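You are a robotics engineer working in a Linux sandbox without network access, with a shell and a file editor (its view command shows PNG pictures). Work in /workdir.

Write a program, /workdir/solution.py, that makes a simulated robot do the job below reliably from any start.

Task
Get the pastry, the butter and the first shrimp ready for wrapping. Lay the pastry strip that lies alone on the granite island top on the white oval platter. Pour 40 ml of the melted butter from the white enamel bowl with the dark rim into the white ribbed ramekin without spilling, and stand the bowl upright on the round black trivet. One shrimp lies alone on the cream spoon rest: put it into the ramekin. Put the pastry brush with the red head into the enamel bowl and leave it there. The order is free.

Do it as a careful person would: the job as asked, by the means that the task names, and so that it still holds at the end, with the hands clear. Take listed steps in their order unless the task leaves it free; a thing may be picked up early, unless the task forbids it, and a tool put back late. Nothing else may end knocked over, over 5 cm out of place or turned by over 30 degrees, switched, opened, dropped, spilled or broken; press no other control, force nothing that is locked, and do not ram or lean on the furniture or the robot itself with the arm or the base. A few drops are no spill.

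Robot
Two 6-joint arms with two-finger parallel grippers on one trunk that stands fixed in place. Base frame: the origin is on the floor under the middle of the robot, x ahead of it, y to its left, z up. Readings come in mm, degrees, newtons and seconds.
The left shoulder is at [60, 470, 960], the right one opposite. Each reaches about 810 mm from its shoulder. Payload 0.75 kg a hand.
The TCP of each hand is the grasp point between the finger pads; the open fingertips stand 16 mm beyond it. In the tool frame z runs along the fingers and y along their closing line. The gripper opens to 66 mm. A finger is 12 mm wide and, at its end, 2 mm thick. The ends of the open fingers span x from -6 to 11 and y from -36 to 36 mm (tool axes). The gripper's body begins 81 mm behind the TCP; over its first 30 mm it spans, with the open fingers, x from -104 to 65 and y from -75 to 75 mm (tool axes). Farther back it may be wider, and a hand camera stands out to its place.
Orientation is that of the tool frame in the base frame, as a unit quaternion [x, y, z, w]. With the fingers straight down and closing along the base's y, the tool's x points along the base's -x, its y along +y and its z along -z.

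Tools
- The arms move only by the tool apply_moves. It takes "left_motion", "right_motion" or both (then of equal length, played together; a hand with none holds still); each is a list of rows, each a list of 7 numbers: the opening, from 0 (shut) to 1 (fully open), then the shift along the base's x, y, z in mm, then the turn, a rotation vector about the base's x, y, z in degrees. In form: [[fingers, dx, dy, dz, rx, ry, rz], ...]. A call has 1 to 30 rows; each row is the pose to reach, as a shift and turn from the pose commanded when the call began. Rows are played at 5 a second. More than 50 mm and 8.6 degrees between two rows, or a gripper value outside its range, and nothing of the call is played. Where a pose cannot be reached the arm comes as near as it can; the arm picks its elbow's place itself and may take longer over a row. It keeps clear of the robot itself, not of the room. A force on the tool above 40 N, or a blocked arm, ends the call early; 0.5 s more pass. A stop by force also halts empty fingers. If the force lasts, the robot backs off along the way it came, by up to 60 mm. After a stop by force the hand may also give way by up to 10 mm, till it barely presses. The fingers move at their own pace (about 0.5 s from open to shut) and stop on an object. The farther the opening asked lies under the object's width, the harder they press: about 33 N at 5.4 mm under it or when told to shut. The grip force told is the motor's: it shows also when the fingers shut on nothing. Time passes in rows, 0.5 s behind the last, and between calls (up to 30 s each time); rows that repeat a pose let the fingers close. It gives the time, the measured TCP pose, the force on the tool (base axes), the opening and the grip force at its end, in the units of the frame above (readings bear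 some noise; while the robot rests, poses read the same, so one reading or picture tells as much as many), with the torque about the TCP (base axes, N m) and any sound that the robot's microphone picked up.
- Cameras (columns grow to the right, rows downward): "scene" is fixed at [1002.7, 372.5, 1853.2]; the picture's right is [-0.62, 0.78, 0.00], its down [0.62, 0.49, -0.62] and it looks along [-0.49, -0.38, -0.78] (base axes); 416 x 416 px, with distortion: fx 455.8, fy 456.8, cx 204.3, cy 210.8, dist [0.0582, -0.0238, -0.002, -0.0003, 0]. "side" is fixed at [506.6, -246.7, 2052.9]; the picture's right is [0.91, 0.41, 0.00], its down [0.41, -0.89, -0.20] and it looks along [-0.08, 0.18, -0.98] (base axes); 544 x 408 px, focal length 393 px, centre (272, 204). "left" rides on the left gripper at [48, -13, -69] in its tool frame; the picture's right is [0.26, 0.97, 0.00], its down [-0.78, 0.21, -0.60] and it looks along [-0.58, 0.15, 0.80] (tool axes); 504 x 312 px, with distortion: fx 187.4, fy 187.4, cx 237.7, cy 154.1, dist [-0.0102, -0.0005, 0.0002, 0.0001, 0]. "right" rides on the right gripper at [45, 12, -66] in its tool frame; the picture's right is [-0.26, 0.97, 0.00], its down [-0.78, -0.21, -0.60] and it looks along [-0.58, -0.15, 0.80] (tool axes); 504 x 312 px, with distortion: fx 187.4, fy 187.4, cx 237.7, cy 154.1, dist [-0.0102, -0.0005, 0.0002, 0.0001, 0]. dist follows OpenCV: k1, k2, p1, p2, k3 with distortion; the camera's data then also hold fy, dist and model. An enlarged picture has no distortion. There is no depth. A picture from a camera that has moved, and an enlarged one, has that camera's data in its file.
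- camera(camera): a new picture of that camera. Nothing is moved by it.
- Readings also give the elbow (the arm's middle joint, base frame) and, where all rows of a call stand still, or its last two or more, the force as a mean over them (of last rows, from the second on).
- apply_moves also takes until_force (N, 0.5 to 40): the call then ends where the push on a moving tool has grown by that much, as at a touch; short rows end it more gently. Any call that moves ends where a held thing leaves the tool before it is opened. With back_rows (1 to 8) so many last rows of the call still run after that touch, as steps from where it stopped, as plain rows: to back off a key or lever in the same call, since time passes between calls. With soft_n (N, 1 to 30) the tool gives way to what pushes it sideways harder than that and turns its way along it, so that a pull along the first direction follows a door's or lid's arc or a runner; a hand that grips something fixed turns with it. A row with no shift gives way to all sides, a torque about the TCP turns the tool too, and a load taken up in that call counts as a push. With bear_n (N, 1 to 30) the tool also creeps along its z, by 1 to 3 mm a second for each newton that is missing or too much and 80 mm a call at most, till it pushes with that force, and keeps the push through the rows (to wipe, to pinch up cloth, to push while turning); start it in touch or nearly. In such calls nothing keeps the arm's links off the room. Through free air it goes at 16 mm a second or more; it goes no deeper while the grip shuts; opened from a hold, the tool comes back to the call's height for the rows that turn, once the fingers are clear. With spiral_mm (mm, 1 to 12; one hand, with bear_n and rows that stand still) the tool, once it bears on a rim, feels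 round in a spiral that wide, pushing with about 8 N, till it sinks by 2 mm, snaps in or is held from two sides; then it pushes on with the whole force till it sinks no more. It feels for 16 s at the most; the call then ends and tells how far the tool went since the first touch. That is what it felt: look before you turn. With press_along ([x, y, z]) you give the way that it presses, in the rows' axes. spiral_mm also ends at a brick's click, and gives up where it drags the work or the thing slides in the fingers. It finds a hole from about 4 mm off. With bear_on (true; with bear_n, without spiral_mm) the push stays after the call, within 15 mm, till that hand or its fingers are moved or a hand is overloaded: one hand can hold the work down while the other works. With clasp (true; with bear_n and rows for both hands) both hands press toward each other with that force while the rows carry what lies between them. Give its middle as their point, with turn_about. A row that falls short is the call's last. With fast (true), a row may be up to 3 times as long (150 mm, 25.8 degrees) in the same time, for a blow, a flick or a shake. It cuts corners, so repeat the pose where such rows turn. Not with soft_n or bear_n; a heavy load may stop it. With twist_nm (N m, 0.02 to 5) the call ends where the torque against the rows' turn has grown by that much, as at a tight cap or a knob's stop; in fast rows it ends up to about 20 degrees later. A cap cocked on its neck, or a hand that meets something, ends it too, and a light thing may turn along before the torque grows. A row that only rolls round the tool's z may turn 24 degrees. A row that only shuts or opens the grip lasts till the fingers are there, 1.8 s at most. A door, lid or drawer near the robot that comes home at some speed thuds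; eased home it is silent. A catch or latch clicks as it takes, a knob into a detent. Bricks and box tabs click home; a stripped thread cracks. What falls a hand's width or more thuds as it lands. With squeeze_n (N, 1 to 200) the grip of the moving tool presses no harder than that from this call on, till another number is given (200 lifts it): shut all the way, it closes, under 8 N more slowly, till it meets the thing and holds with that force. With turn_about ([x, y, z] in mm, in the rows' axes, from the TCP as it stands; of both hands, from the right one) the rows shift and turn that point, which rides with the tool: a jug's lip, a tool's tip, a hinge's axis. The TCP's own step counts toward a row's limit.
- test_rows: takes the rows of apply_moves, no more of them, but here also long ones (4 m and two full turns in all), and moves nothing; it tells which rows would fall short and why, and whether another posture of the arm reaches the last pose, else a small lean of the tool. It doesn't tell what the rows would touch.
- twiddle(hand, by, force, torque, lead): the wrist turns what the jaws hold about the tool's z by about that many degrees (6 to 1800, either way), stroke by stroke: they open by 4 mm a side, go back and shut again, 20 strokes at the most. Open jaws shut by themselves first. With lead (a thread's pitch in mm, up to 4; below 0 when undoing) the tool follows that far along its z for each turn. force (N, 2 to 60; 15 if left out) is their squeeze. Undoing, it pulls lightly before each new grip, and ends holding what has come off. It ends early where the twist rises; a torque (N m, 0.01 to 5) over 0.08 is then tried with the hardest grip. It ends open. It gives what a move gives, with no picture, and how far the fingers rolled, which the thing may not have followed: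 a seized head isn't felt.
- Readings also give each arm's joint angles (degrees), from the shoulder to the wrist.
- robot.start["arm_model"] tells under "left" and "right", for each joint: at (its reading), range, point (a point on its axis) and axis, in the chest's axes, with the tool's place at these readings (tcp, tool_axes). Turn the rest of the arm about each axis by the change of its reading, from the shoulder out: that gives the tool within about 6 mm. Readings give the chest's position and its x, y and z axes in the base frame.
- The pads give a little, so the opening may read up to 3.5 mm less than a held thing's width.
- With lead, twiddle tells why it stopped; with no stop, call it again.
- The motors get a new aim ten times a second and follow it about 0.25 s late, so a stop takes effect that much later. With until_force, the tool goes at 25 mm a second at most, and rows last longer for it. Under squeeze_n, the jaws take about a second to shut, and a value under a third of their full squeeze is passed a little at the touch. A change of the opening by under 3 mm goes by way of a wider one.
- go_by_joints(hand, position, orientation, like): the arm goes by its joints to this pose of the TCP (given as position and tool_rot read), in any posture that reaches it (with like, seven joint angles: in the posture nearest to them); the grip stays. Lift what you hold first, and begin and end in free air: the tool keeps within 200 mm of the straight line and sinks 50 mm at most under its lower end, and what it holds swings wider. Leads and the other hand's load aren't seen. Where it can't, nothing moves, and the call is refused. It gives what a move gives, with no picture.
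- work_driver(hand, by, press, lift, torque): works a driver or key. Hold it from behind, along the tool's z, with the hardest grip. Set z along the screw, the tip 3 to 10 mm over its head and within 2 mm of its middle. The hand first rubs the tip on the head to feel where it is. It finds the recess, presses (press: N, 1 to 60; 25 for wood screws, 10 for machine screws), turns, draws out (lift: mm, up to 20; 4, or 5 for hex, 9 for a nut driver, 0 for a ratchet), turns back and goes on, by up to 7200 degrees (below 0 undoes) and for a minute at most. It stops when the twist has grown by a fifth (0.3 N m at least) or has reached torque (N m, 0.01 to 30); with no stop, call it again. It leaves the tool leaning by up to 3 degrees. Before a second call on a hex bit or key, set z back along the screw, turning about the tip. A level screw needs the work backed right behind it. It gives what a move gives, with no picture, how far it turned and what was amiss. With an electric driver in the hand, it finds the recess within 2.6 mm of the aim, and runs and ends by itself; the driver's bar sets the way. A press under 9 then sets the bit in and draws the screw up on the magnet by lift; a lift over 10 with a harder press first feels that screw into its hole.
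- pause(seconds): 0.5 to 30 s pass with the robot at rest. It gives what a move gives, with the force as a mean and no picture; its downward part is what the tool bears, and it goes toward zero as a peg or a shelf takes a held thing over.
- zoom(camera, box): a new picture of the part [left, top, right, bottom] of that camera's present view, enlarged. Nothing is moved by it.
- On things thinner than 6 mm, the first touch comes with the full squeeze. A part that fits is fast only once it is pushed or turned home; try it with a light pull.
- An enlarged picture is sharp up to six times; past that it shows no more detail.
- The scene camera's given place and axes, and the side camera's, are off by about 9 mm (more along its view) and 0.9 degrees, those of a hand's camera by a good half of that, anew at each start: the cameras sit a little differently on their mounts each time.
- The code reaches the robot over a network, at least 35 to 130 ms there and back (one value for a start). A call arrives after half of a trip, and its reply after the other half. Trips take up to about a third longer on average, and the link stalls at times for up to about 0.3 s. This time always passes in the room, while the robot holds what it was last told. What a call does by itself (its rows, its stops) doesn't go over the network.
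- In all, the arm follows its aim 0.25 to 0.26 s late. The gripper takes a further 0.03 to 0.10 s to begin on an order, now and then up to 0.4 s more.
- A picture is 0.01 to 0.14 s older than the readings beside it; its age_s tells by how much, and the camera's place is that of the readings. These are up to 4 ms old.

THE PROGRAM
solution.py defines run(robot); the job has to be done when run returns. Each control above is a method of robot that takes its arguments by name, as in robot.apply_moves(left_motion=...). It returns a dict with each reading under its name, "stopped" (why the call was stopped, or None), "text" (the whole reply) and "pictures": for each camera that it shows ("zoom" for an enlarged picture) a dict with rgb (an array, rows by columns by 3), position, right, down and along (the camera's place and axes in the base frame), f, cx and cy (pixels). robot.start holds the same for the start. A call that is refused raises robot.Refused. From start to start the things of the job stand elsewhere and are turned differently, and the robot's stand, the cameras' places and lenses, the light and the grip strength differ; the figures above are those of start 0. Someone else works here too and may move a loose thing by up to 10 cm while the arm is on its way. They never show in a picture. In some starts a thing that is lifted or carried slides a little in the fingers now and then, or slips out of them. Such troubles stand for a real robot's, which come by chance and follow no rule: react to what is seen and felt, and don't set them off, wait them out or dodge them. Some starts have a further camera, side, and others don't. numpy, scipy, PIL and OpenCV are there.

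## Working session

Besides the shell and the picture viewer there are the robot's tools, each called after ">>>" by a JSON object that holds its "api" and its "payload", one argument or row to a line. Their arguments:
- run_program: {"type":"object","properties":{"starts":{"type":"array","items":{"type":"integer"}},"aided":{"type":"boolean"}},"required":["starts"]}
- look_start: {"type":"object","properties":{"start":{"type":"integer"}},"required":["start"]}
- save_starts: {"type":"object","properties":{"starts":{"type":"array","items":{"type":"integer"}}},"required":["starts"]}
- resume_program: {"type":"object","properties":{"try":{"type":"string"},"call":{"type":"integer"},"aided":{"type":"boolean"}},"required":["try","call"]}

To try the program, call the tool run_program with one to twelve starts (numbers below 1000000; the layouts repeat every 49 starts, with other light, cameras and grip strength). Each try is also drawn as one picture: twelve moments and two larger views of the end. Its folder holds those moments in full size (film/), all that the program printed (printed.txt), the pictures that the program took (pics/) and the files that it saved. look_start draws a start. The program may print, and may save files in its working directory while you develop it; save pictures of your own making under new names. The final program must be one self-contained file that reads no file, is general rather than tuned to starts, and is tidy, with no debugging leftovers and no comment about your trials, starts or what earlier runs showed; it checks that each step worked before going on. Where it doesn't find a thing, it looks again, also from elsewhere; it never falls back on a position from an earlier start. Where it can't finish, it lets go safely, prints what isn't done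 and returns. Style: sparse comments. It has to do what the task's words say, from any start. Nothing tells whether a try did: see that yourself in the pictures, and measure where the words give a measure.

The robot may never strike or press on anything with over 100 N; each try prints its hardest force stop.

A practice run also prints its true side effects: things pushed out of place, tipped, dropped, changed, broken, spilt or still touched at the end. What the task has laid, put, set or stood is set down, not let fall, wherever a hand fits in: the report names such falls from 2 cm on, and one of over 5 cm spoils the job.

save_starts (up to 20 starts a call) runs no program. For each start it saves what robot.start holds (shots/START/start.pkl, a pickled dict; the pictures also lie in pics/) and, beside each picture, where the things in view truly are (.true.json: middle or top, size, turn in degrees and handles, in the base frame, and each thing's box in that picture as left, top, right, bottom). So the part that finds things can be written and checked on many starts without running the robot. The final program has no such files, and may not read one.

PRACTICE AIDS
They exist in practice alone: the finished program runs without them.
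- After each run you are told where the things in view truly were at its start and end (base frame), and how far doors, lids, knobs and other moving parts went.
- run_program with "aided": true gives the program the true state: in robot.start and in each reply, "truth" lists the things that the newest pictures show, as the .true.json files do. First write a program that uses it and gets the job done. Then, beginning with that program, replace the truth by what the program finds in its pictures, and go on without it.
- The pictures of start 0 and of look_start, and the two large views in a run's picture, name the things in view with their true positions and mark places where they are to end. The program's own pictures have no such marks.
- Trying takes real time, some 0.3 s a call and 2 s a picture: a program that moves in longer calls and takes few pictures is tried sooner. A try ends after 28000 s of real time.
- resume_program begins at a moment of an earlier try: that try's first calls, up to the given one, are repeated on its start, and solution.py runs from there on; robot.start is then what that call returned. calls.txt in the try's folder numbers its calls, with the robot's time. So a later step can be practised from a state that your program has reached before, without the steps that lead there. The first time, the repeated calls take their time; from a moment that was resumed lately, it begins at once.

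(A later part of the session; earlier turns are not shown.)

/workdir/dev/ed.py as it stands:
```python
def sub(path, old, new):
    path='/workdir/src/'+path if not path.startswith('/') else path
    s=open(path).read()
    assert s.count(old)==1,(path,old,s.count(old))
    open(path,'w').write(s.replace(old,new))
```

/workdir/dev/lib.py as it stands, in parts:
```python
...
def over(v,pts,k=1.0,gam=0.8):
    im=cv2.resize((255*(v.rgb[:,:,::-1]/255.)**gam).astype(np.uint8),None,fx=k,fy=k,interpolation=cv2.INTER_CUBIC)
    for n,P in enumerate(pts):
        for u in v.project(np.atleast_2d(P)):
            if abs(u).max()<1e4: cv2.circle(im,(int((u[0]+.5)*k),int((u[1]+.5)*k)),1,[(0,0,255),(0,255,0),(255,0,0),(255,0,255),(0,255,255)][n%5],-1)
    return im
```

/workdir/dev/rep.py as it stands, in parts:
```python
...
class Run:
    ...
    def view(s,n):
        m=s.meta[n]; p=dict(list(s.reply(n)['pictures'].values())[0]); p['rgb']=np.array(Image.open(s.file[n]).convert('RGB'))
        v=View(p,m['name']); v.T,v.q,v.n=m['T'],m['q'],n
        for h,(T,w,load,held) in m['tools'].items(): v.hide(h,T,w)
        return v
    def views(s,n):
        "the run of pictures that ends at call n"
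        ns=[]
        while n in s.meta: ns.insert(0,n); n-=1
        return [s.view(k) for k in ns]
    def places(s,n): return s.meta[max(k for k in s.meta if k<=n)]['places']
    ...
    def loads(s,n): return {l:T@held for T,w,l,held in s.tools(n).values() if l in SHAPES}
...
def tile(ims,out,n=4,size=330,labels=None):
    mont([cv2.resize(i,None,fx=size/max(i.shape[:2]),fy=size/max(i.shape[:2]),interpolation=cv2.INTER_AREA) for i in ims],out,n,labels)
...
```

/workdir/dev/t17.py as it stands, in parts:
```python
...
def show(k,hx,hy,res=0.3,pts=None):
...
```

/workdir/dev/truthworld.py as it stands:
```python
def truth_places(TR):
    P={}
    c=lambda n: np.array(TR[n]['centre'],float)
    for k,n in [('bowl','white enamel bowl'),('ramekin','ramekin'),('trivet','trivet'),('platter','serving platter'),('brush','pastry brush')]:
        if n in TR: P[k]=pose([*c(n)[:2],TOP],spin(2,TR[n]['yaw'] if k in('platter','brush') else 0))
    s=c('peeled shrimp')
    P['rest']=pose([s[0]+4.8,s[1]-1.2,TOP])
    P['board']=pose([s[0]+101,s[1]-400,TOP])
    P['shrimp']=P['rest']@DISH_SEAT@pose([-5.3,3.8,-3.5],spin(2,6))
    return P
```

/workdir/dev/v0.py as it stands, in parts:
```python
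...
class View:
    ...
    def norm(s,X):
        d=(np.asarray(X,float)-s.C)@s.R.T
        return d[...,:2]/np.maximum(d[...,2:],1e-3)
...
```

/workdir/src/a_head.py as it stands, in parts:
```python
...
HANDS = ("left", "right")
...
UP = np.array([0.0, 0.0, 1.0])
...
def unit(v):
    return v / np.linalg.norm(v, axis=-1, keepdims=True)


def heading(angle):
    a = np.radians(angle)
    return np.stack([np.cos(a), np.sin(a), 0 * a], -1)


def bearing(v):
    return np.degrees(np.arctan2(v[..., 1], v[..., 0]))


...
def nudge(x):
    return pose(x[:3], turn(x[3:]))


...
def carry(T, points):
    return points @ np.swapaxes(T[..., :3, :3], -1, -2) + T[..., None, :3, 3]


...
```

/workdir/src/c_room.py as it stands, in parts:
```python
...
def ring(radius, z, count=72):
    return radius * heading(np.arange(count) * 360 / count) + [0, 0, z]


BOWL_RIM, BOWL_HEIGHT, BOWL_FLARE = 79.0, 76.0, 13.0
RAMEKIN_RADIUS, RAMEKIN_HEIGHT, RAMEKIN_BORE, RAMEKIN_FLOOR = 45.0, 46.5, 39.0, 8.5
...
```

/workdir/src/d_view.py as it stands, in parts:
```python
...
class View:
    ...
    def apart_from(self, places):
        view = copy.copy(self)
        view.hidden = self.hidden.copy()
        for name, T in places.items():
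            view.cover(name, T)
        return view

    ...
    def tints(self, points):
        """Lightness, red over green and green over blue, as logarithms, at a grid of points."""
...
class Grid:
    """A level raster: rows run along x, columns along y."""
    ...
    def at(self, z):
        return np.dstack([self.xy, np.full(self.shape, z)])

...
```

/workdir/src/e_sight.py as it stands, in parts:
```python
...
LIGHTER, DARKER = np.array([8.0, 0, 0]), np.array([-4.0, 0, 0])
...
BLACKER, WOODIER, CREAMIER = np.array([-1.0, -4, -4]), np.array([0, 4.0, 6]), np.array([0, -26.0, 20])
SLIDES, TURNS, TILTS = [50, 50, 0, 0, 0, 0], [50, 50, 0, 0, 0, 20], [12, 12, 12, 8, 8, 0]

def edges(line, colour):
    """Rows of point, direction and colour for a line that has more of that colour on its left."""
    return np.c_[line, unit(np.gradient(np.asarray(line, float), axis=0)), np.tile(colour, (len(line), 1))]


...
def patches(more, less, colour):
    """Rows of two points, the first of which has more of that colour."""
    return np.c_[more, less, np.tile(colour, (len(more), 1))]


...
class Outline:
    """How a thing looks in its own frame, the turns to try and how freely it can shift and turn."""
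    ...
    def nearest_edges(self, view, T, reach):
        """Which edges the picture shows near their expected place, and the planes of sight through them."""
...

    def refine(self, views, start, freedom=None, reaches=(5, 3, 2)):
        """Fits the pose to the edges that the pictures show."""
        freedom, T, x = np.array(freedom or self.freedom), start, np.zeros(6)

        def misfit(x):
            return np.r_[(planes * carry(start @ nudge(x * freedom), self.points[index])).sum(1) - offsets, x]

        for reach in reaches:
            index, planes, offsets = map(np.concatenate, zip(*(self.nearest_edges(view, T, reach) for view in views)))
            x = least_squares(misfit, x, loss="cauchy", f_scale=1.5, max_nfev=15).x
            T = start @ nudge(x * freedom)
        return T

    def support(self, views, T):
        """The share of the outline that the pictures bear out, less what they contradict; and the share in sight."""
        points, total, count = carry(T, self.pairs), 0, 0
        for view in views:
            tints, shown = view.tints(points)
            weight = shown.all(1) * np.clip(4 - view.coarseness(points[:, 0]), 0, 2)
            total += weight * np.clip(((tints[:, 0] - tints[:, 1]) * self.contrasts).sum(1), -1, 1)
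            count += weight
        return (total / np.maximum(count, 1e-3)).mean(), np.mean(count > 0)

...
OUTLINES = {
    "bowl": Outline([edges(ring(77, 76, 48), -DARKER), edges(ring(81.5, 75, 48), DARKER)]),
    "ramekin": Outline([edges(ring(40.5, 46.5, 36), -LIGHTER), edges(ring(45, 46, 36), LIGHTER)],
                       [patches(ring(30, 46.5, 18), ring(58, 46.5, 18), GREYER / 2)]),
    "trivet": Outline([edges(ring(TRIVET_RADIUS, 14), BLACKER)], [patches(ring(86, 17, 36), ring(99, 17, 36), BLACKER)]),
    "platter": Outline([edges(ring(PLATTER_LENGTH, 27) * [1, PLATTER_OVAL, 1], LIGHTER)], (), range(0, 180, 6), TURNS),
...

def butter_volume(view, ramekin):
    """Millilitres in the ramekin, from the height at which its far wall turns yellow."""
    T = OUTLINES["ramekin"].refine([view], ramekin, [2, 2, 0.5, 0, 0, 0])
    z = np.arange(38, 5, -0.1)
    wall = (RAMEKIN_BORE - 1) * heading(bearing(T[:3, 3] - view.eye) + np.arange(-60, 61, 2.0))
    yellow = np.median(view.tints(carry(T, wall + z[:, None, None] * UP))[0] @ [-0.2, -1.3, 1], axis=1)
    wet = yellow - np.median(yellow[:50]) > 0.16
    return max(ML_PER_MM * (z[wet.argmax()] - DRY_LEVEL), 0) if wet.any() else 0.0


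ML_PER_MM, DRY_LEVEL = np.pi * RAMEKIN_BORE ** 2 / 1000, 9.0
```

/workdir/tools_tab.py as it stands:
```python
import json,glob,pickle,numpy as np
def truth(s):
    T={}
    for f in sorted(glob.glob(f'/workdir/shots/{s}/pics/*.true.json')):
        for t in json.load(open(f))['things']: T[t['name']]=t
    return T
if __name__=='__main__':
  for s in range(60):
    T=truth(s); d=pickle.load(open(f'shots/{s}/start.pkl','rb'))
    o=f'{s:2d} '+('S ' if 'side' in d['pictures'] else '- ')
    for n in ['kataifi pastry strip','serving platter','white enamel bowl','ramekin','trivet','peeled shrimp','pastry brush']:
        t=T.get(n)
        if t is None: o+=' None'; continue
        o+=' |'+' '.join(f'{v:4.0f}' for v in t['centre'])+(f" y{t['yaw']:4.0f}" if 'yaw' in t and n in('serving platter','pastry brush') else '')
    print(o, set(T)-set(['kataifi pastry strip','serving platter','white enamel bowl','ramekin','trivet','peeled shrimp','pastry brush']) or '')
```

```bash
cd /workdir; cat dev/rep.py; cat dev/dry.py; ls runs
```

```text
exec(open('/workdir/dev/lib.py').read())
from PIL import Image
class Run:
    def __init__(s,name):
        s.dir=f'/workdir/runs/{name}'; s.log=pickle.load(open(s.dir+'/log.pkl','rb')); s.calls=s.log['calls']; s.off=s.log.get('offset',0)
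        files=sorted((f for f in glob.glob(s.dir+'/pics/*.png') if not os.path.basename(f).startswith('000_')),key=lambda f:(int(os.path.basename(f).split('_')[0]),f))
        s.meta={v['n']:v for v in s.log['views']}
        ns=[n+1+s.off for n,c in enumerate(s.calls) if c[0] in('camera','zoom') and not isinstance(c[2],str)]
        if len(files)!=len(ns): print('pics',len(files),'calls',len(ns))
        s.file=dict(zip(ns,files))
    def call(s,n): return s.calls[n-1-s.off]
    def reply(s,n): return s.call(n)[2]
    def view(s,n):
        m=s.meta[n]; p=dict(list(s.reply(n)['pictures'].values())[0]); p['rgb']=np.array(Image.open(s.file[n]).convert('RGB'))
        v=View(p,m['name']); v.T,v.q,v.n=m['T'],m['q'],n
        for h,(T,w,load,held) in m['tools'].items(): v.hide(h,T,w)
        return v
    def views(s,n):
        "the run of pictures that ends at call n"
        ns=[]
        while n in s.meta: ns.insert(0,n); n-=1
        return [s.view(k) for k in ns]
    def places(s,n): return s.meta[max(k for k in s.meta if k<=n)]['places']
    def tools(s,n): return s.meta[max(k for k in s.meta if k<=n)]['tools']
    def loads(s,n): return {l:T@held for T,w,l,held in s.tools(n).values() if l in SHAPES}
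    def truth(s,n): 
        out={}
        for c in s.calls[:n-s.off]:
            if not isinstance(c[2],str):
                for t in c[2].get('truth',[]): out[t['name']]=t
        return out
def tile(ims,out,n=4,size=330,labels=None):
    mont([cv2.resize(i,None,fx=size/max(i.shape[:2]),fy=size/max(i.shape[:2]),interpolation=cv2.INTER_AREA) for i in ims],out,n,labels)
def shade(v,pts=(),gam=0.8):
    im=over(v,pts,1.0,gam); im[cv2.morphologyEx(v.hidden,cv2.MORPH_GRADIENT,np.ones((3,3),np.uint8))>0]=(255,128,0); return im
def motions(r):
    "per moving call: n, hand, aims (rows), q before, reply"
    cmd={h:told(r.log['start'],h) for h in HANDS}; prev=r.log['start']; out=[]
    for n,(c,kw,rp) in enumerate(r.calls,1+r.off):
        if isinstance(rp,str) or 'left_position' not in rp: continue
        if c=='go_by_joints': cmd[kw['hand']]=pose(kw['position'],Rotation.from_quat(kw['orientation']).as_matrix())
        if c=='apply_moves':
            for h in HANDS:
                if h+'_motion' in kw:
                    m=np.array(kw[h+'_motion']); Ts=pose(cmd[h][:3,3]+m[:,1:4],turn(m[:,4:])@cmd[h][:3,:3])
                    out.append(dict(n=n,hand=h,aims=inverse(h,Ts),aim0=inverse(h,cmd[h]),q0=qof(prev,h),q=qof(rp,h),rp=rp,prev=prev,fingers=m[:,0]))
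                    cmd[h]=told(rp,h) if rp['stopped'] else Ts[-1]
        prev=rp
    return out
# kinematic dry run with perception stubbed by the truth
import sys,os,pickle,glob
sys.path.insert(0,'/workdir')
G=globals()
for _f in sorted(glob.glob('/workdir/src/[a-z]_*.py')): exec(compile(open(_f).read(),_f,'exec'))
from tools_tab import truth
exec(open('/workdir/dev/truthworld.py').read())
def told(rd,h): return pose(rd[h+'_position'],Rotation.from_quat(rd[h+'_tool_rot']).as_matrix())
class Fake:
    class Refused(Exception): pass
    def __init__(s,n):
        s.start=pickle.load(open(f'/workdir/shots/{n}/start.pkl','rb'))
        s.T={h:told(s.start,h) for h in HANDS}; s.t=0; s.w={h:66. for h in HANDS}; s.calls=0
    def rep(s,**k):
        r=dict(s.start); r.update(t=s.t,stopped=None,text='',**k); s.calls+=1
        for h in HANDS:
            q=inverse(h,s.T[h]); q=q-np.array([0,-1.4,-.4,0,-.17,0]); T=forward(h,q)
            r[h+'_position']=T[:3,3]; r[h+'_tool_rot']=Rotation.from_matrix(T[:3,:3]).as_quat(); r[h+'_joint angles']=np.insert(q*MIRROR[h],2,0); r[h+'_gripper_width']=s.w[h]
        return r
    def go_by_joints(s,hand,position,orientation,like): s.T[hand]=pose(position,Rotation.from_quat(orientation).as_matrix()); s.t+=2; return s.rep()
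    def apply_moves(s,**k):
        for h in HANDS:
            if h+'_motion' in k:
                m=np.array(k[h+'_motion']); assert 1<=len(m)<=30
                a=np.r_[np.zeros((1,7)),m]; assert np.linalg.norm(np.diff(a[:,1:4],axis=0),axis=1).max()<50
                Rr=turn(a[:,4:]); assert np.linalg.norm(turn_between(Rr[:-1],Rr[1:]),axis=1).max()<8.6
                Ts=pose(s.T[h][:3,3]+m[:,1:4],turn(m[:,4:])@s.T[h][:3,:3]); q=inverse(h,Ts); arm=JOB.rig.arms[h]
                if joint_room(q).min()<0: say('LIMIT',h,q[joint_room(q).argmin()])
                if len(q)>1 and abs(np.diff(q,axis=0)).max()>20: say('JUMP',h,abs(np.diff(q,axis=0)).max(0))
                if arm.load=='bowl':
                    tl=np.degrees(np.arccos((Ts@arm.held)[:,2,2])).max()
                    if tl>30 and len(m)>8: say('TILT',tl)
                g=arm.other.gap_to(Ts).min()
                if g<10: say('GAP',h,g)
                s.T[h]=Ts[-1]; s.w[h]=max(m[-1,0]*66,9); n=len(m)
        s.t+=n*.2+.6; return s.rep()
    def pause(s,seconds): s.t+=seconds; return s.rep()
    def camera(s,camera): return s.rep()
    def zoom(s,camera,box): return s.rep(pictures={'zoom':s.start['pictures'][camera]})
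N=int(sys.argv[1]); TR=truth(N); P=truth_places(TR)
Calibration.fit=lambda *a:{'l':7}
def _upd(s,v=()): s.places.update({k:v for k,v in P.items() if k!='shrimp' and k not in s.places and not s.holder(k)})
Scene.update=_upd
def _insp(s,n):
    T=s.places.setdefault(n,P[n]); s.look_at(T[:3,3],100); LOG['found']=[(T,1.,1.)]; return T
Scene.inspect=_insp
def _strip_i(s):
    k=np.array(TR['kataifi pastry strip']['centre'],float); T=pose([*k[:2],TOP+4],spin(2,-9.5))
    if 'strip' in JOB.taken_at: T=P['platter']
    s.strip=carry(T,Grid((-106,-19),(106,19),2).at(0).reshape(-1,3)); return s.strip
Scene.inspect_strip=_strip_i
Scene.confirm=lambda s,p:None
def _reg(s,a): LOG['sup']=0
Job.regard=_reg
def _m(s,v):
    a=v.other; s.volume=max(s.volume,5.5*(np.degrees(np.arccos((a.tool@a.held)[2,2]))-45.5))
Job.measure=_m
_ji=Job.__init__
def ji(s,r): G['JOB']=s; _ji(s,r)
Job.__init__=ji
exec(open('/workdir/dev/log.py').read().replace('_strip(','_strp('))
os.chdir('/tmp'); f=Fake(N); run(f); print(f.t,f.calls)
004_start3
005_start1
006_start1
007_start3
007_start5
007_start8
008_start5
008_start8
009_start0
009_start5
009_start8
010_start0
010_start4
010_start5
010_start8
011_start100
011_start102
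011_start104
011_start109
011_start112
011_start118
011_start122
011_start129
011_start131
011_start138
011_start140
011_start145
012_start1
012_start3
012_start4
012_start5
012_start6
012_start8
```

```bash
cd /workdir/dev && ls -t | head -20; for f in a5.py a6.py a7.py a8.py; do echo "--- $f"; cat $f; done; grep -h STOPPED ../runs/012*/printed.txt | cut -c1-220 | head
```

```text
a8.py
a7.py
a6.py
a5.py
jumps.py
a4.py
rep.py
a3.py
a2.py
a1.py
log.py
ed.py
dry.py
t23.py
p8.py
p4.py
p7.py
p6.py
p5.py
truthworld.py
--- a5.py
exec(open('/workdir/dev/rep.py').read())
import re,collections
rng=np.random.default_rng(0)
res=collections.defaultdict(list)
class S: pass
def clear(name,views,P,loads):
    taller = only(P, *THINGS[:THINGS.index(name)]) if name in ("trivet", "brush") else {}
    return [v.apart_from({**taller, **loads}) for v in views]
for run in sys.argv[1:]:
    r=Run(run); seen=set()
    L=[(int(m.group(1)),m.group(2)) for m in re.finditer(r'\[ *(\d+) [^\]]*\] +stays\((\w+) views:(?:sc,)?(?:ri,)?(?:le,)?(?:si)?\)',open(r.dir+'/printed.txt').read())]
    cnt=collections.Counter()
    for n,name in L[::-1]:
        if n not in r.meta: continue
        P=r.places(n)
        if name not in P or len(r.views(n))<2: continue
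        key=name+('+' if name=='bowl' and P[name][2,3]>920 else '')
        cnt[key]+=1
        if cnt[key]>14 or cnt[key]%2: continue
        V=clear(name,r.views(n)[-4:],P,r.loads(n)); O=OUTLINES[name]
        def ev(place):
            T=O.refine(V,place); s,w=O.support(V,T); return s/max(w,.01),w,np.linalg.norm(carry(T,O.points)-carry(place,O.points),axis=1).mean()
        a=ev(P[name]); res[key].append((0,*a,run,n))
        for d in (12,25,60): res[key].append((d,*ev(shifted(P[name],d*heading(rng.uniform(0,360)))),run,n))
pickle.dump(dict(res),open('/tmp/stay.pkl','wb'))
for k,v in res.items():
    print(k)
    for d in (0,12,25,60):
        x=np.array([e[1:4] for e in v if e[0]==d and e[2]>.35]); 
        print('  ',d,len(x),'ratio',np.percentile(x[:,0],[0,10,50,90,100]),'shift',np.percentile(x[:,2],[0,50,90,100]), 'worst',min((e for e in v if e[0]==0),key=lambda e:e[1])[4:] if d==0 else '')
--- a6.py
exec(open('/workdir/dev/rep.py').read())
r=Run('012_start5'); ims=[];lab=[]
T=pose([378.4,-3.5,932]); O=OUTLINES['bowl']
for n in (491,750):
  for v in r.views(n):
    s=O.support([v],T)
    if s[1]>.3:
        u=v.project(T[:3,3]+70*UP); h=int(100/v.pixel_size(T[:3,3]+70*UP)); k=330/(2*h)
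        im=over(v,[carry(T,O.points)[::2]],k); im=cv2.getRectSubPix(im,(330,330),tuple(map(float,(u+.5)*k))); ims.append(im); lab.append(f'{v.name} {s[0]:.2f} {s[1]:.2f} {v.pixel_size(T[:3,3]):.1f}')
mont(ims,'/tmp/a.png',4,lab)
--- a7.py
exec(open('/workdir/dev/rep.py').read())
import re
ims=[];lab=[]
for st in (1,3,4,6):
    r=Run(f'012_start{st}'); txt=open(r.dir+'/printed.txt').read()
    n=int(re.search(r'\[ *(\d+) [^\]]*\] +shrimp_in\(\) -> True',txt).group(1))
    V=r.views(n); V=sorted(V,key=lambda v:v.name)
    for v in (V+V)[:3]: ims.append(over(v,[])); lab.append(f'{st} {v.name}')
    print(st,n,r.truth(n)['peeled shrimp'])
for st in (1,4,5,8):
    r=Run(f'012_start{st}'); txt=open(r.dir+'/printed.txt').read()
    n=int(re.search(r'\[ *(\d+) [^\]]*\] +brush_in\(\) -> True',txt).group(1))
    V=r.views(n); V=sorted(V,key=lambda v:v.name)
    for v in (V+V)[:3]: ims.append(over(v,[])); lab.append(f'{st} {v.name}')
    print(st,n,r.truth(n)['pastry brush'],r.truth(n)['white enamel bowl'])
tile(ims,'/tmp/a.png',6,280,lab)
--- a8.py
exec(open('/workdir/dev/rep.py').read())
import re
def level(view,T):
    z = np.arange(38, 5, -0.1)
    wall = (RAMEKIN_BORE - 1) * heading(bearing(T[:3, 3] - view.eye) + np.arange(-60, 61, 2.0))
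    t=np.median(view.tints(carry(T, wall + z[:, None, None] * UP))[0],axis=1)
    y=t@[-0.2,-1.3,1]; wet=y-np.median(y[:50])>0.16
    a=ML_PER_MM*(z[wet.argmax()]-9) if wet.any() else 0
    y=t@[-0.5,-1.3,1]; rise=y[30:]-y[:-30]
    k=np.argmax(rise>0.2) if (rise>0.2).any() else None
    b=0 if k is None else ML_PER_MM*(z[k+np.argmax(np.gradient(cv2.GaussianBlur(y[k:k+50,None].copy(),(1,0),0,sigmaY=3).ravel()))]-8.7)
    return a,b,rise.max()
for st in (1,3,4,5,6,8):
    r=Run(f'012_start{st}')
    ns=[int(m.group(1)) for m in re.finditer(r'\[ *(\d+) [^\]]*\] +measure\(\w+\) -> None ([\d.]+)',open(r.dir+'/printed.txt').read())][:37]
    rows=[];last=-99
    for n in ns:
        v=r.view(n); P=r.places(n)['ramekin']; O=OUTLINES['ramekin']; vm=v.apart_from(r.loads(n))
        Ta=O.refine([v],P,[2,2,.5,0,0,0]); Tb=O.refine([vm],P,[2,2,.5,0,0,0])
        if n-last>8: Tc=Tb
        last=n
        rows.append([level(v,Ta)[0],level(v,Tb)[0],*level(v,Tc),*(Tb-P)[:3,3]])
    print(st)
    for k,nm in enumerate(['now','mask','fixed','edge','rise','dx','dy','dz']): print(f'  {nm:5}',' '.join(f'{x[k]:4.1f}' for x in rows))
[189 225.8]    STOPPED stopped in row 6 (left hand): the held thing left the tool; the commanded pose is now the measured one {'left': ([-17.2, 19.5, -5.1], [51.3, 35.8, 0.0, 59.8, -5.9, 76.0, -129.9]), 'right': ([-4.1, 
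[ 90 116.1]    STOPPED stopped in row 3 (left hand): the held thing left the tool; the commanded pose is now the measured one {'left': ([-17.7, 19.0, -4.5], [47.2, 39.5, 0.0, 55.8, -9.9, 69.8, -140.2]), 'right': ([-1.4, 
[207 278.1]      STOPPED stopped in row 3 (left hand): the held thing left the tool; the commanded pose is now the measured one {'left': ([2.6, -2.7, 1.2], [52.1, 39.8, 0.0, 54.7, -3.7, 84.7, -129.7]), 'right': ([-6.3, -
[308 406.8]      STOPPED stopped in row 3 (left hand): the held thing left the tool; the commanded pose is now the measured one {'left': ([1.2, -2.7, -0.2], [54.6, 38.1, 0.0, 57.6, -4.0, 83.5, -125.5]), 'right': ([0.3, -
[359 467.2]    STOPPED stopped in row 6 (left hand): the held thing left the tool; the commanded pose is now the measured one {'left': ([-9.4, 15.5, -4.3], [57.8, 35.9, 0.0, 60.0, -1.8, 84.9, 59.5]), 'right': ([-2.0, -0.
[671 789.5]        STOPPED stopped in row 11 (right hand): the held thing left the tool; the commanded pose is now the measured one {'left': ([1.5, -2.2, 1.1], [55.9, 21.5, 0.0, 55.7, -5.2, 52.2, 161.7]), 'right': ([-20.
```

```bash
cd /workdir/dev && cat > a9.py <<'EOF'
exec(open('/workdir/dev/rep.py').read())
import re
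def level(view,T):
    z = np.arange(38, 5, -0.1)
    wall = (RAMEKIN_BORE - 1) * heading(bearing(T[:3, 3] - view.eye) + np.arange(-60, 61, 2.0))
    t=np.median(view.tints(carry(T, wall + z[:, None, None] * UP))[0],axis=1)
    y=t@[-0.2,-1.3,1]; wet=y-np.median(y[:50])>0.16
    return ML_PER_MM*(z[wet.argmax()]-9) if wet.any() else 0
for st in (1,3,4,5,6,8):
    r=Run(f'012_start{st}')
    ns=[int(m.group(1)) for m in re.finditer(r'\[ *(\d+) [^\]]*\] +measure\(\w+\) -> None ([\d.]+)',open(r.dir+'/printed.txt').read())][:30]
    rows=[];last=-99
    for n in ns:
        v=r.view(n); P=r.places(n)['ramekin']; O=OUTLINES['ramekin']; vm=v.apart_from(r.loads(n))
        Ta=O.refine([vm],P,[2,2,0,0,0,0]); Tb=O.refine([vm],P,[2,2,.5,0,0,0])
        if n-last>8: Tc=Tb; Td=Ta
        last=n
        rows.append([level(v,Ta),level(v,Td),level(v,Tc),level(v,P),*(Ta-P)[:2,3]])
    print(st)
    for k,nm in enumerate(['dz0','dz0fx','fixed','none','dx','dy']): print(f'  {nm:5}',' '.join(f'{x[k]:4.1f}' for x in rows[-22:]))
EOF
python3 a9.py
```

```text
1
  dz0    0.0  6.7 24.8 25.3 25.3 25.3 25.3 25.3 24.8 24.8 24.8 25.3 25.3 25.3 25.3 24.8 25.3 25.3 25.8 25.3 25.3 24.8
  dz0fx  0.0  7.2 24.8 25.3 25.8 24.8 24.8 24.8 23.9 23.4 23.9 25.3 25.3 25.3 25.8 25.3 25.8 25.8 25.3 24.8 24.8 24.4
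  fixed  0.0  4.8 23.9 24.4 24.8 23.9 23.9 23.9 22.9 22.9 22.9 24.4 24.4 24.4 24.8 24.4 24.8 24.8 24.4 23.9 23.9 23.4
  none   0.0  3.8 25.3 25.8 25.8 24.8 24.8 24.8 23.9 23.9 23.9 25.3 25.3 25.3 25.8 25.8 25.8 25.8 25.3 24.8 25.3 24.8
  dx    -0.7 -0.6 -0.3 -0.4 -0.4 -0.4 -0.4 -0.3 -0.5 -0.5 -0.5 -0.3 -0.2 -0.1 -0.3 -0.1 -0.2 -0.0 -0.1 -0.2 -0.1 -0.2
  dy     0.4  0.4 -0.2 -0.2 -0.4 -0.1  0.0 -0.1  0.1  0.2  0.1 -0.1 -0.2 -0.1 -0.2 -0.3 -0.3 -0.2  0.0 -0.0 -0.0 -0.0
3
  dz0    0.0 10.0 22.0 28.7 34.4 39.7 39.7 40.1 39.7 40.1 40.1 39.2 39.2 38.7 39.7 39.7 40.1 39.7 39.2 39.2 39.2 39.7
  dz0fx  0.0 11.5 23.4 29.1 35.4 39.7 39.2 39.7 39.2 39.7 39.7 38.2 37.7 38.2 40.1 39.7 40.1 39.7 39.7 38.7 38.7 39.7
  fixed  0.0  7.6 19.6 25.3 31.5 36.3 35.8 35.8 35.8 36.3 36.3 35.4 34.4 34.9 36.8 36.3 36.3 36.3 35.8 35.4 35.4 35.8
  none   0.0 11.9 25.8 31.5 36.8 41.6 41.6 42.0 41.6 42.0 42.0 40.6 40.1 40.1 42.0 42.0 42.0 41.6 41.6 41.1 41.1 41.6
  dx    -0.2 -0.1 -0.1 -0.3 -0.2  0.0  0.0 -0.1 -0.0  0.1  0.1 -0.3 -0.4 -0.3  0.0  0.0  0.1 -0.1  0.0  0.1  0.1  0.2
  dy    -1.3 -1.3 -1.4 -1.4 -1.4 -1.0 -0.9 -0.8 -0.8 -0.8 -0.8 -1.0 -1.0 -1.0 -1.1 -1.1 -1.0 -1.1 -1.1 -0.7 -0.7 -0.8
4
  dz0    0.0  0.0  0.0  0.0  0.0  0.0  0.0  0.0  0.0  0.5 13.9 22.5 28.2 33.0 33.9 37.3 41.6 43.0
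  dz0fx  0.0  0.0  0.0  0.0  0.0  0.0  0.0  0.0  0.0  0.5 14.3 22.9 28.7 33.4 34.4 37.7 42.0 43.0
  fixed  0.0  0.0  0.0  0.0  0.0  0.0  0.0  0.0  0.0  1.4 15.3 23.9 29.1 34.4 35.4 38.7 43.0 44.0
  none   0.0  0.0  0.0  0.0  0.0  0.0  0.0  0.0  0.0 -5.7  8.1 16.7 22.0 27.2 28.2 31.5 36.3 37.3
  dx    -0.8 -0.8 -0.9 -0.8 -0.8 -0.8 -0.8 -0.8 -0.9 -0.9 -0.9 -0.7 -0.7 -0.7 -0.7 -0.8 -0.8 -0.9
  dy     1.7  1.9  2.1  2.0  2.0  1.6  1.7  1.7  1.7  1.5  1.4  1.5  1.5  1.6  1.6  1.5  1.5  1.5
5
  dz0    0.0  0.0  0.0  0.0  0.0  0.0  0.0  0.0  0.0 15.8 25.8 31.1 35.8 38.2 39.7
  dz0fx  0.0  0.0  0.0  0.0  0.0  0.0  0.0  0.0  0.0 16.2 25.8 30.6 35.4 38.7 39.7
  fixed  0.0  0.0  0.0  0.0  0.0  0.0  0.0  0.0  0.0 13.9 23.4 28.7 33.0 36.3 37.3
  none   0.0  0.0  0.0  0.0  0.0  0.0  0.0  0.0  0.0 15.8 24.8 30.1 34.9 38.2 39.2
  dx    -0.3 -0.2 -0.2 -0.4 -0.3 -0.3 -0.6 -0.8 -0.4 -0.1 -0.4 -0.3 -0.4 -0.1 -0.1
  dy     0.1  0.3  0.4  0.3  0.3  0.3  0.3  0.3  0.1  0.0  0.1  0.1  0.2 -0.0  0.0
6
  dz0    0.0  0.0  0.0  0.0  0.0  0.0  0.0  0.0  0.0  3.3 16.2 26.3 30.6 34.4 35.8 39.7 42.5
  dz0fx  0.0  0.0  0.0  0.0  0.0  0.0  0.0  0.0  0.0  3.8 17.2 26.8 31.5 34.4 37.3 41.6 44.0
  fixed  0.0  0.0  0.0  0.0  0.0  0.0  0.0  0.0  0.0  4.8 17.7 27.2 32.5 35.4 38.2 42.0 44.9
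  none   0.0  0.0  0.0  0.0  0.0  0.0  0.0  0.0  0.0 -0.0 14.3 24.4 29.1 31.5 34.4 38.7 41.1
  dx    -1.7 -1.7 -1.6 -1.6 -1.6 -1.5 -1.5 -1.5 -1.3 -1.4 -1.3 -1.4 -1.3 -1.3 -1.3 -1.3 -1.3
  dy    -0.0  0.1 -0.1 -0.1 -0.1  0.2  0.1 -0.1 -0.0 -0.0 -0.1 -0.0  0.0  0.0 -0.3 -0.3 -0.2
8
  dz0    0.0  0.0  0.0  0.0  0.0  0.0  0.0  0.0  0.0  7.2 15.8 23.4 29.1 34.4 36.3 40.1 42.5
  dz0fx  0.0  0.0  0.0  0.0  0.0  0.0  0.0  0.0  0.0  6.7 17.2 24.4 30.6 34.4 35.4 39.7 42.5
  fixed  0.0  0.0  0.0  0.0  0.0  0.0  0.0  0.0  0.0  6.7 17.2 24.4 30.6 34.4 35.8 39.7 42.5
  none   0.0  0.0  0.0  0.0  0.0  0.0  0.0  0.0  0.0  3.8 13.9 21.0 27.7 31.1 32.5 36.3 39.7
  dx    -0.5 -0.5 -0.3 -0.5 -0.4 -0.4 -0.4 -0.7 -0.7 -0.6 -0.5 -0.5 -0.5 -0.7 -0.8 -0.7 -0.6
  dy     0.6  0.5  0.5  0.6  0.7  0.7  0.6  0.8  0.7  0.6  0.3  0.4  0.2  0.6  0.6  0.6  0.6
```

```bash
cd /workdir && mkdir -p old/src3 && cp src/*.py old/src3/ && cd dev && cat > e1.py <<'EOF'
from ed import sub
# ---- sight
sub('e_sight.py','''    def refine(self, views, start, freedom=None, reaches=(5, 3, 2)):
        """Fits the pose to the edges that the pictures show."""
        freedom, T, x = np.array(freedom or self.freedom), start, np.zeros(6)

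        def misfit(x):
            return np.r_[(planes * carry(start @ nudge(x * freedom), self.points[index])).sum(1) - offsets, x]

        for reach in reaches:
            index, planes, offsets = map(np.concatenate, zip(*(self.nearest_edges(view, T, reach) for view in views)))
            x = least_squares(misfit, x, loss="cauchy", f_scale=1.5, max_nfev=15).x
            T = start @ nudge(x * freedom)
        return T
''','''    def refine(self, views, frame, freedom=None, reaches=(5, 3, 2), held=np.eye(4)):
        """Fits the pose, frame @ held, to the edges that the pictures show; the freedom is that of the frame."""
        freedom, x = np.array(freedom or self.freedom), np.zeros(6)

        def moved(x):
            return frame @ nudge(x * freedom) @ held

        def misfit(x):
            return np.r_[(planes * carry(moved(x), self.points[index])).sum(1) - offsets, x]

        for reach in reaches if views else ():
            found = [self.nearest_edges(view, moved(x), reach) for view in views]
            index, planes, offsets = map(np.concatenate, zip(*found))
            x = least_squares(misfit, x, loss="cauchy", f_scale=1.5, max_nfev=15).x
        return moved(x)

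    def shift(self, T0, T1):
        return np.linalg.norm(carry(T1, self.points) - carry(T0, self.points), axis=1).mean()
''')
sub('e_sight.py','''SLIDES, TURNS, TILTS = [50, 50, 0, 0, 0, 0], [50, 50, 0, 0, 0, 20], [12, 12, 12, 8, 8, 0]''',
'''SLIDES, TURNS, SLIPS = [50, 50, 0, 0, 0, 0], [50, 50, 0, 0, 0, 20], [8, 4, 8, 4, 12, 4]''')
sub('e_sight.py','''total, count = carry(T, self.pairs), 0, 0''','''total, count = carry(T, self.pairs), *np.zeros((2, len(self.pairs)))''')
sub('e_sight.py','''    "bowl": Outline([edges(ring(77, 76, 48), -DARKER), edges(ring(81.5, 75, 48), DARKER)]),''',
'''    "bowl": Outline([edges(ring(77, 76, 48), -DARKER), edges(ring(81.5, 75, 48), DARKER)],
                    [patches(ring(69, 76, 96), ring(78.5, 77, 96), LIGHTER / 2)]),''')
sub('e_sight.py','''def butter_volume(view, ramekin):
    """Millilitres in the ramekin, from the height at which its far wall turns yellow."""
    T = OUTLINES["ramekin"].refine([view], ramekin, [2, 2, 0.5, 0, 0, 0])
    z = np.arange(38, 5, -0.1)
    wall = (RAMEKIN_BORE - 1) * heading(bearing(T[:3, 3] - view.eye) + np.arange(-60, 61, 2.0))
    yellow = np.median(view.tints(carry(T, wall + z[:, None, None] * UP))[0] @ [-0.2, -1.3, 1], axis=1)
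    wet = yellow - np.median(yellow[:50]) > 0.16
    return max(ML_PER_MM * (z[wet.argmax()] - DRY_LEVEL), 0) if wet.any() else 0.0


ML_PER_MM, DRY_LEVEL = np.pi * RAMEKIN_BORE ** 2 / 1000, 9.0
''','''ML_PER_MM, DRY_LEVEL = np.pi * RAMEKIN_BORE ** 2 / 1000, 9.0
YELLOW = np.array([-0.2, -1.3, 1])


def butter_volume(view, ramekin):
    """Millilitres in the ramekin, from the height at which its far wall turns yellow."""
    z = np.arange(38, 5, -0.1)
    wall = (RAMEKIN_BORE - 1) * heading(bearing(ramekin[:3, 3] - view.eye) + np.arange(-60, 61, 2.0))
    yellow = np.median(view.tints(carry(ramekin, wall + z[:, None, None] * UP))[0] @ YELLOW, axis=1)
    wet = yellow - np.median(yellow[:50]) > 0.16
    return max(ML_PER_MM * (z[wet.argmax()] - DRY_LEVEL), 0) if wet.any() else 0.0


def contents(view, vessel, bore, rim, radius, height):
    """The tints, less those of its white wall, of each square millimetre seen at some height inside a vessel."""
    level = Grid((-radius, -radius), (radius, radius), 1.0).at(height)
    eye = carry(np.linalg.inv(vessel), view.eye[None])[0]
    mouth = level + (eye - level) * (rim - height) / (eye[2] - height)
    tints, shown = view.tints(carry(vessel, level))
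    shown &= (np.hypot(level[..., 0], level[..., 1]) < radius) & (np.hypot(mouth[..., 0], mouth[..., 1]) < bore - 3)
    wall, clear = view.tints(carry(vessel, ring(bore - 3, rim)[None]))
    return tints[shown] - np.median(wall[clear], 0) if clear.any() else np.zeros((0, 3))


def shows_shrimp(view, ramekin):
    return (contents(view, ramekin, RAMEKIN_BORE + 6, RAMEKIN_HEIGHT, 34, 18) @ YELLOW < 0.1).sum()


def shows_brush(view, bowl):
    return (contents(view, bowl, 73, BOWL_HEIGHT, 50, 30)[:, 1] > 0.4).sum()
''')
EOF
python3 e1.py && cat > a10.py <<'EOF'
exec(open('/workdir/dev/rep.py').read())
import re
for st in (1,3,4,5,6,8):
    r=Run(f'012_start{st}'); txt=open(r.dir+'/printed.txt').read()
    for what,pat,fn,nm in (('no shrimp',r'inspect\(ramekin\)',shows_shrimp,'ramekin'),('shrimp',r'shrimp_in\(\) -> True',shows_shrimp,'ramekin'),('no brush',r'inspect\(bowl\)',shows_brush,'bowl'),('brush',r'brush_in\(\) -> True',shows_brush,'bowl')):
        for m in list(re.finditer(r'\[ *(\d+) [^\]]*\] +'+pat,txt))[-4:]:
            n=int(m.group(1))
            if n not in r.meta or nm not in r.places(n): continue
            P=r.places(n)[nm]
            print(st,what,n,[(v.name[:2],int(fn(v,P)),int(np.degrees(np.arcsin(unit(v.eye-P[:3,3])[2])))) for v in r.views(n)[-4:]])
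EOF
python3 a10.py
```

```text
1 no shrimp 772 [('sc', 50, 42), ('le', 0, 72), ('si', 0, 68)]
1 no shrimp 881 [('sc', 71, 42), ('le', 0, 73), ('si', 0, 68)]
1 no shrimp 1128 [('sc', 36, 42), ('le', 0, 72), ('si', 58, 68)]
1 no shrimp 1187 [('sc', 66, 42), ('ri', 0, 74)]
1 shrimp 1253 [('sc', 515, 42), ('ri', 663, 74), ('si', 76, 68)]
1 no brush 294 [('sc', 0, 48), ('ri', 0, 74), ('si', 0, 75)]
1 no brush 1123 [('sc', 0, 40), ('ri', 0, 71), ('si', 0, 71)]
1 no brush 1258 [('sc', 0, 40), ('ri', 0, 72), ('si', 0, 71)]
1 brush 1315 [('sc', 250, 40), ('le', 601, 73)]
3 no shrimp 768 [('sc', 56, 45), ('ri', 0, 75), ('si', 0, 81)]
3 no shrimp 783 [('sc', 70, 45), ('ri', 0, 74), ('si', 0, 81)]
3 no shrimp 834 [('sc', 411, 42), ('ri', 307, 71), ('le', 405, 58), ('si', 744, 77)]
3 no shrimp 901 [('sc', 390, 43), ('ri', 797, 75), ('si', 625, 77)]
3 shrimp 896 [('sc', 411, 43), ('ri', 769, 75), ('si', 606, 77)]
3 no brush 393 [('sc', 0, 41), ('ri', 0, 71), ('si', 0, 75)]
3 no brush 702 [('sc', 0, 38), ('ri', 0, 74), ('le', 0, 64), ('si', 0, 74)]
3 no brush 1515 [('sc', 0, 38), ('ri', 0, 74), ('si', 0, 74)]
3 brush 1579 [('sc', 560, 38), ('ri', 537, 75), ('si', 497, 74)]
4 no shrimp 435 [('sc', 2097, 51), ('ri', 402, 36), ('le', 2790, 61), ('si', 3320, 78)]
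4 no shrimp 619 [('sc', 54, 51), ('ri', 255, 73), ('si', 0, 78)]
4 no shrimp 641 [('sc', 78, 51), ('ri', 253, 72), ('si', 0, 78)]
4 no shrimp 692 [('sc', 306, 50), ('ri', 0, 73), ('le', 44, 59), ('si', 0, 77)]
4 shrimp 757 [('sc', 454, 50), ('ri', 787, 72), ('si', 499, 77)]
4 no brush 403 [('sc', 0, 48), ('ri', 0, 74), ('si', 0, 73)]
4 no brush 614 [('sc', 0, 42), ('ri', 0, 74), ('si', 0, 74)]
4 no brush 762 [('sc', 0, 42), ('ri', 0, 73), ('si', 0, 74)]
4 brush 852 [('sc', 770, 42), ('ri', 559, 74), ('si', 488, 74)]
5 no shrimp 445 [('sc', 36, 49), ('le', 0, 73), ('si', 0, 79)]
5 no shrimp 496 [('sc', 46, 49), ('ri', 0, 66), ('si', 0, 79)]
5 no shrimp 538 [('sc', 51, 49), ('ri', 4, 66), ('si', 0, 79)]
5 no shrimp 580 [('sc', 48, 49), ('ri', 0, 66), ('si', 0, 79)]
5 no brush 440 [('sc', 0, 42), ('ri', 0, 73), ('si', 0, 85)]
5 no brush 750 [('sc', 0, 43), ('ri', 0, 73), ('si', 0, 85)]
5 brush 1052 [('sc', 245, 42), ('le', 618, 74), ('si', 478, 85)]
6 no shrimp 677 [('sc', 126, 55), ('ri', 251, 72), ('si', 80, 73)]
6 no shrimp 712 [('sc', 70, 55), ('ri', 0, 73), ('si', 26, 73)]
6 no shrimp 756 [('sc', 82, 55), ('ri', 0, 73), ('si', 21, 73)]
6 no shrimp 827 [('sc', 387, 55), ('ri', 561, 72), ('si', 557, 73)]
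6 shrimp 822 [('sc', 429, 55), ('ri', 566, 73), ('si', 539, 73)]
6 no brush 392 [('sc', 3, 53), ('ri', 0, 73), ('si', 0, 74)]
6 no brush 600 [('sc', 0, 46), ('ri', 0, 72), ('si', 0, 82)]
6 brush 1456 [('sc', 446, 46), ('ri', 576, 74), ('le', 641, 62), ('si', 504, 82)]
8 no shrimp 616 [('sc', 74, 50), ('ri', 0, 73), ('si', 0, 80)]
8 no shrimp 641 [('sc', 73, 50), ('ri', 0, 72), ('si', 0, 80)]
8 no shrimp 690 [('sc', 63, 50), ('ri', 159, 74), ('si', 0, 80)]
8 no shrimp 705 [('sc', 59, 50), ('ri', 0, 73), ('si', 0, 80)]
8 no brush 401 [('sc', 0, 48), ('ri', 0, 73), ('le', 0, 40), ('si', 0, 75)]
8 no brush 611 [('sc', 0, 44), ('ri', 0, 72), ('si', 0, 71)]
8 no brush 1105 [('sc', 0, 44), ('ri', 0, 73), ('si', 0, 71)]
8 brush 1169 [('sc', 747, 44), ('ri', 537, 73), ('le', 413, 59), ('si', 552, 71)]
```

```bash
cd /workdir/dev && cat > a11.py <<'EOF'
exec(open('/workdir/dev/rep.py').read())
ims=[];lab=[]
for st,n in ((4,619),(6,677),(8,690),(6,822),(1,1253),(4,757)):
    r=Run(f'012_start{st}')
    for v in r.views(n)[-4:]:
        if v.name in HANDS and unit(v.eye-r.places(n)['ramekin'][:3,3])[2]>.9: ims.append(over(v,[])); lab.append(f'{st} {n} {v.name}')
tile(ims,'/tmp/a.png',6,250,lab)
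EOF
python3 a11.py
```

```text
(no output)
```

View /tmp/a.png

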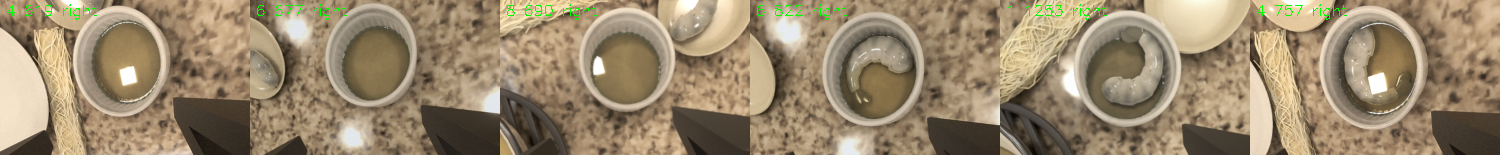

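```bash
cd /workdir/dev && cat > e2.py <<'EOF'
from ed import sub
sub('e_sight.py','''def contents(view, vessel, bore, rim, radius, height):
    """The tints, less those of its white wall, of each square millimetre seen at some height inside a vessel."""
    level = Grid((-radius, -radius), (radius, radius), 1.0).at(height)
    eye = carry(np.linalg.inv(vessel), view.eye[None])[0]
    mouth = level + (eye - level) * (rim - height) / (eye[2] - height)
    tints, shown = view.tints(carry(vessel, level))
    shown &= (np.hypot(level[..., 0], level[..., 1]) < radius) & (np.hypot(mouth[..., 0], mouth[..., 1]) < bore - 3)
    wall, clear = view.tints(carry(vessel, ring(bore - 3, rim)[None]))
    return tints[shown] - np.median(wall[clear], 0) if clear.any() else np.zeros((0, 3))


def shows_shrimp(view, ramekin):
    return (contents(view, ramekin, RAMEKIN_BORE + 6, RAMEKIN_HEIGHT, 34, 18) @ YELLOW < 0.1).sum()


def shows_brush(view, bowl):
    return (contents(view, bowl, 73, BOWL_HEIGHT, 50, 30)[:, 1] > 0.4).sum()
''','''def contents(view, vessel, wall, rim, radius, height):
    """The tints, less those of its white wall, of each square millimetre seen at some height inside a vessel."""
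    level = Grid((-radius, -radius), (radius, radius), 1.0).at(height)
    eye = carry(np.linalg.inv(vessel), view.eye[None])[0]
    mouth = level + (eye - level) * (rim - height) / (eye[2] - height)
    tints, shown = view.tints(carry(vessel, level))
    shown &= (np.hypot(level[..., 0], level[..., 1]) < radius) & (np.hypot(mouth[..., 0], mouth[..., 1]) < wall - 5)
    white, clear = view.tints(carry(vessel, ring(wall, rim)[None]))
    return tints[shown] - np.median(white[clear], 0) if clear.any() else np.zeros((0, 3))


def shows_shrimp(view, ramekin):
    """Whether there is something grey in the butter that is not a lamp's reflection."""
    tints = contents(view, ramekin, 42.5, RAMEKIN_HEIGHT, 36, 18)
    return ((tints @ YELLOW < 0.1) & (tints[:, 0] < 0.15)).sum()


def shows_brush(view, bowl):
    return (contents(view, bowl, 70, BOWL_HEIGHT, 50, 30)[:, 1] > 0.4).sum()
''')
EOF
python3 e2.py && python3 a10.py | grep shrimp
```

```text
1 no shrimp 772 [('sc', 2, 42), ('le', 0, 72), ('si', 0, 68)]
1 no shrimp 881 [('sc', 10, 42), ('le', 0, 73), ('si', 0, 68)]
1 no shrimp 1128 [('sc', 0, 42), ('le', 0, 72), ('si', 1, 68)]
1 no shrimp 1187 [('sc', 0, 42), ('ri', 0, 74)]
1 shrimp 1253 [('sc', 314, 42), ('ri', 647, 74), ('si', 107, 68)]
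3 no shrimp 768 [('sc', 0, 45), ('ri', 0, 75), ('si', 0, 81)]
3 no shrimp 783 [('sc', 0, 45), ('ri', 0, 74), ('si', 0, 81)]
3 no shrimp 834 [('sc', 747, 42), ('ri', 52, 71), ('le', 111, 58), ('si', 554, 77)]
3 no shrimp 901 [('sc', 126, 43), ('ri', 689, 75), ('si', 576, 77)]
3 shrimp 896 [('sc', 134, 43), ('ri', 699, 75), ('si', 559, 77)]
4 no shrimp 435 [('sc', 1709, 51), ('ri', 352, 36), ('le', 2336, 61), ('si', 3374, 78)]
4 no shrimp 619 [('sc', 0, 51), ('ri', 91, 73), ('si', 0, 78)]
4 no shrimp 641 [('sc', 0, 51), ('ri', 82, 72), ('si', 0, 78)]
4 no shrimp 692 [('sc', 0, 50), ('ri', 45, 73), ('le', 54, 59), ('si', 40, 77)]
4 shrimp 757 [('sc', 277, 50), ('ri', 564, 72), ('si', 458, 77)]
5 no shrimp 445 [('sc', 0, 49), ('le', 0, 73), ('si', 0, 79)]
5 no shrimp 496 [('sc', 0, 49), ('ri', 1, 66), ('si', 0, 79)]
5 no shrimp 538 [('sc', 0, 49), ('ri', 1, 66), ('si', 0, 79)]
5 no shrimp 580 [('sc', 0, 49), ('ri', 0, 66), ('si', 0, 79)]
6 no shrimp 677 [('sc', 289, 55), ('ri', 102, 72), ('si', 32, 73)]
6 no shrimp 712 [('sc', 0, 55), ('ri', 0, 73), ('si', 0, 73)]
6 no shrimp 756 [('sc', 0, 55), ('ri', 0, 73), ('si', 0, 73)]
6 no shrimp 827 [('sc', 182, 55), ('ri', 519, 72), ('si', 519, 73)]
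6 shrimp 822 [('sc', 196, 55), ('ri', 517, 73), ('si', 507, 73)]
8 no shrimp 616 [('sc', 0, 50), ('ri', 0, 73), ('si', 0, 80)]
8 no shrimp 641 [('sc', 0, 50), ('ri', 0, 72), ('si', 0, 80)]
8 no shrimp 690 [('sc', 0, 50), ('ri', 33, 74), ('si', 0, 80)]
8 no shrimp 705 [('sc', 0, 50), ('ri', 0, 73), ('si', 0, 80)]
```

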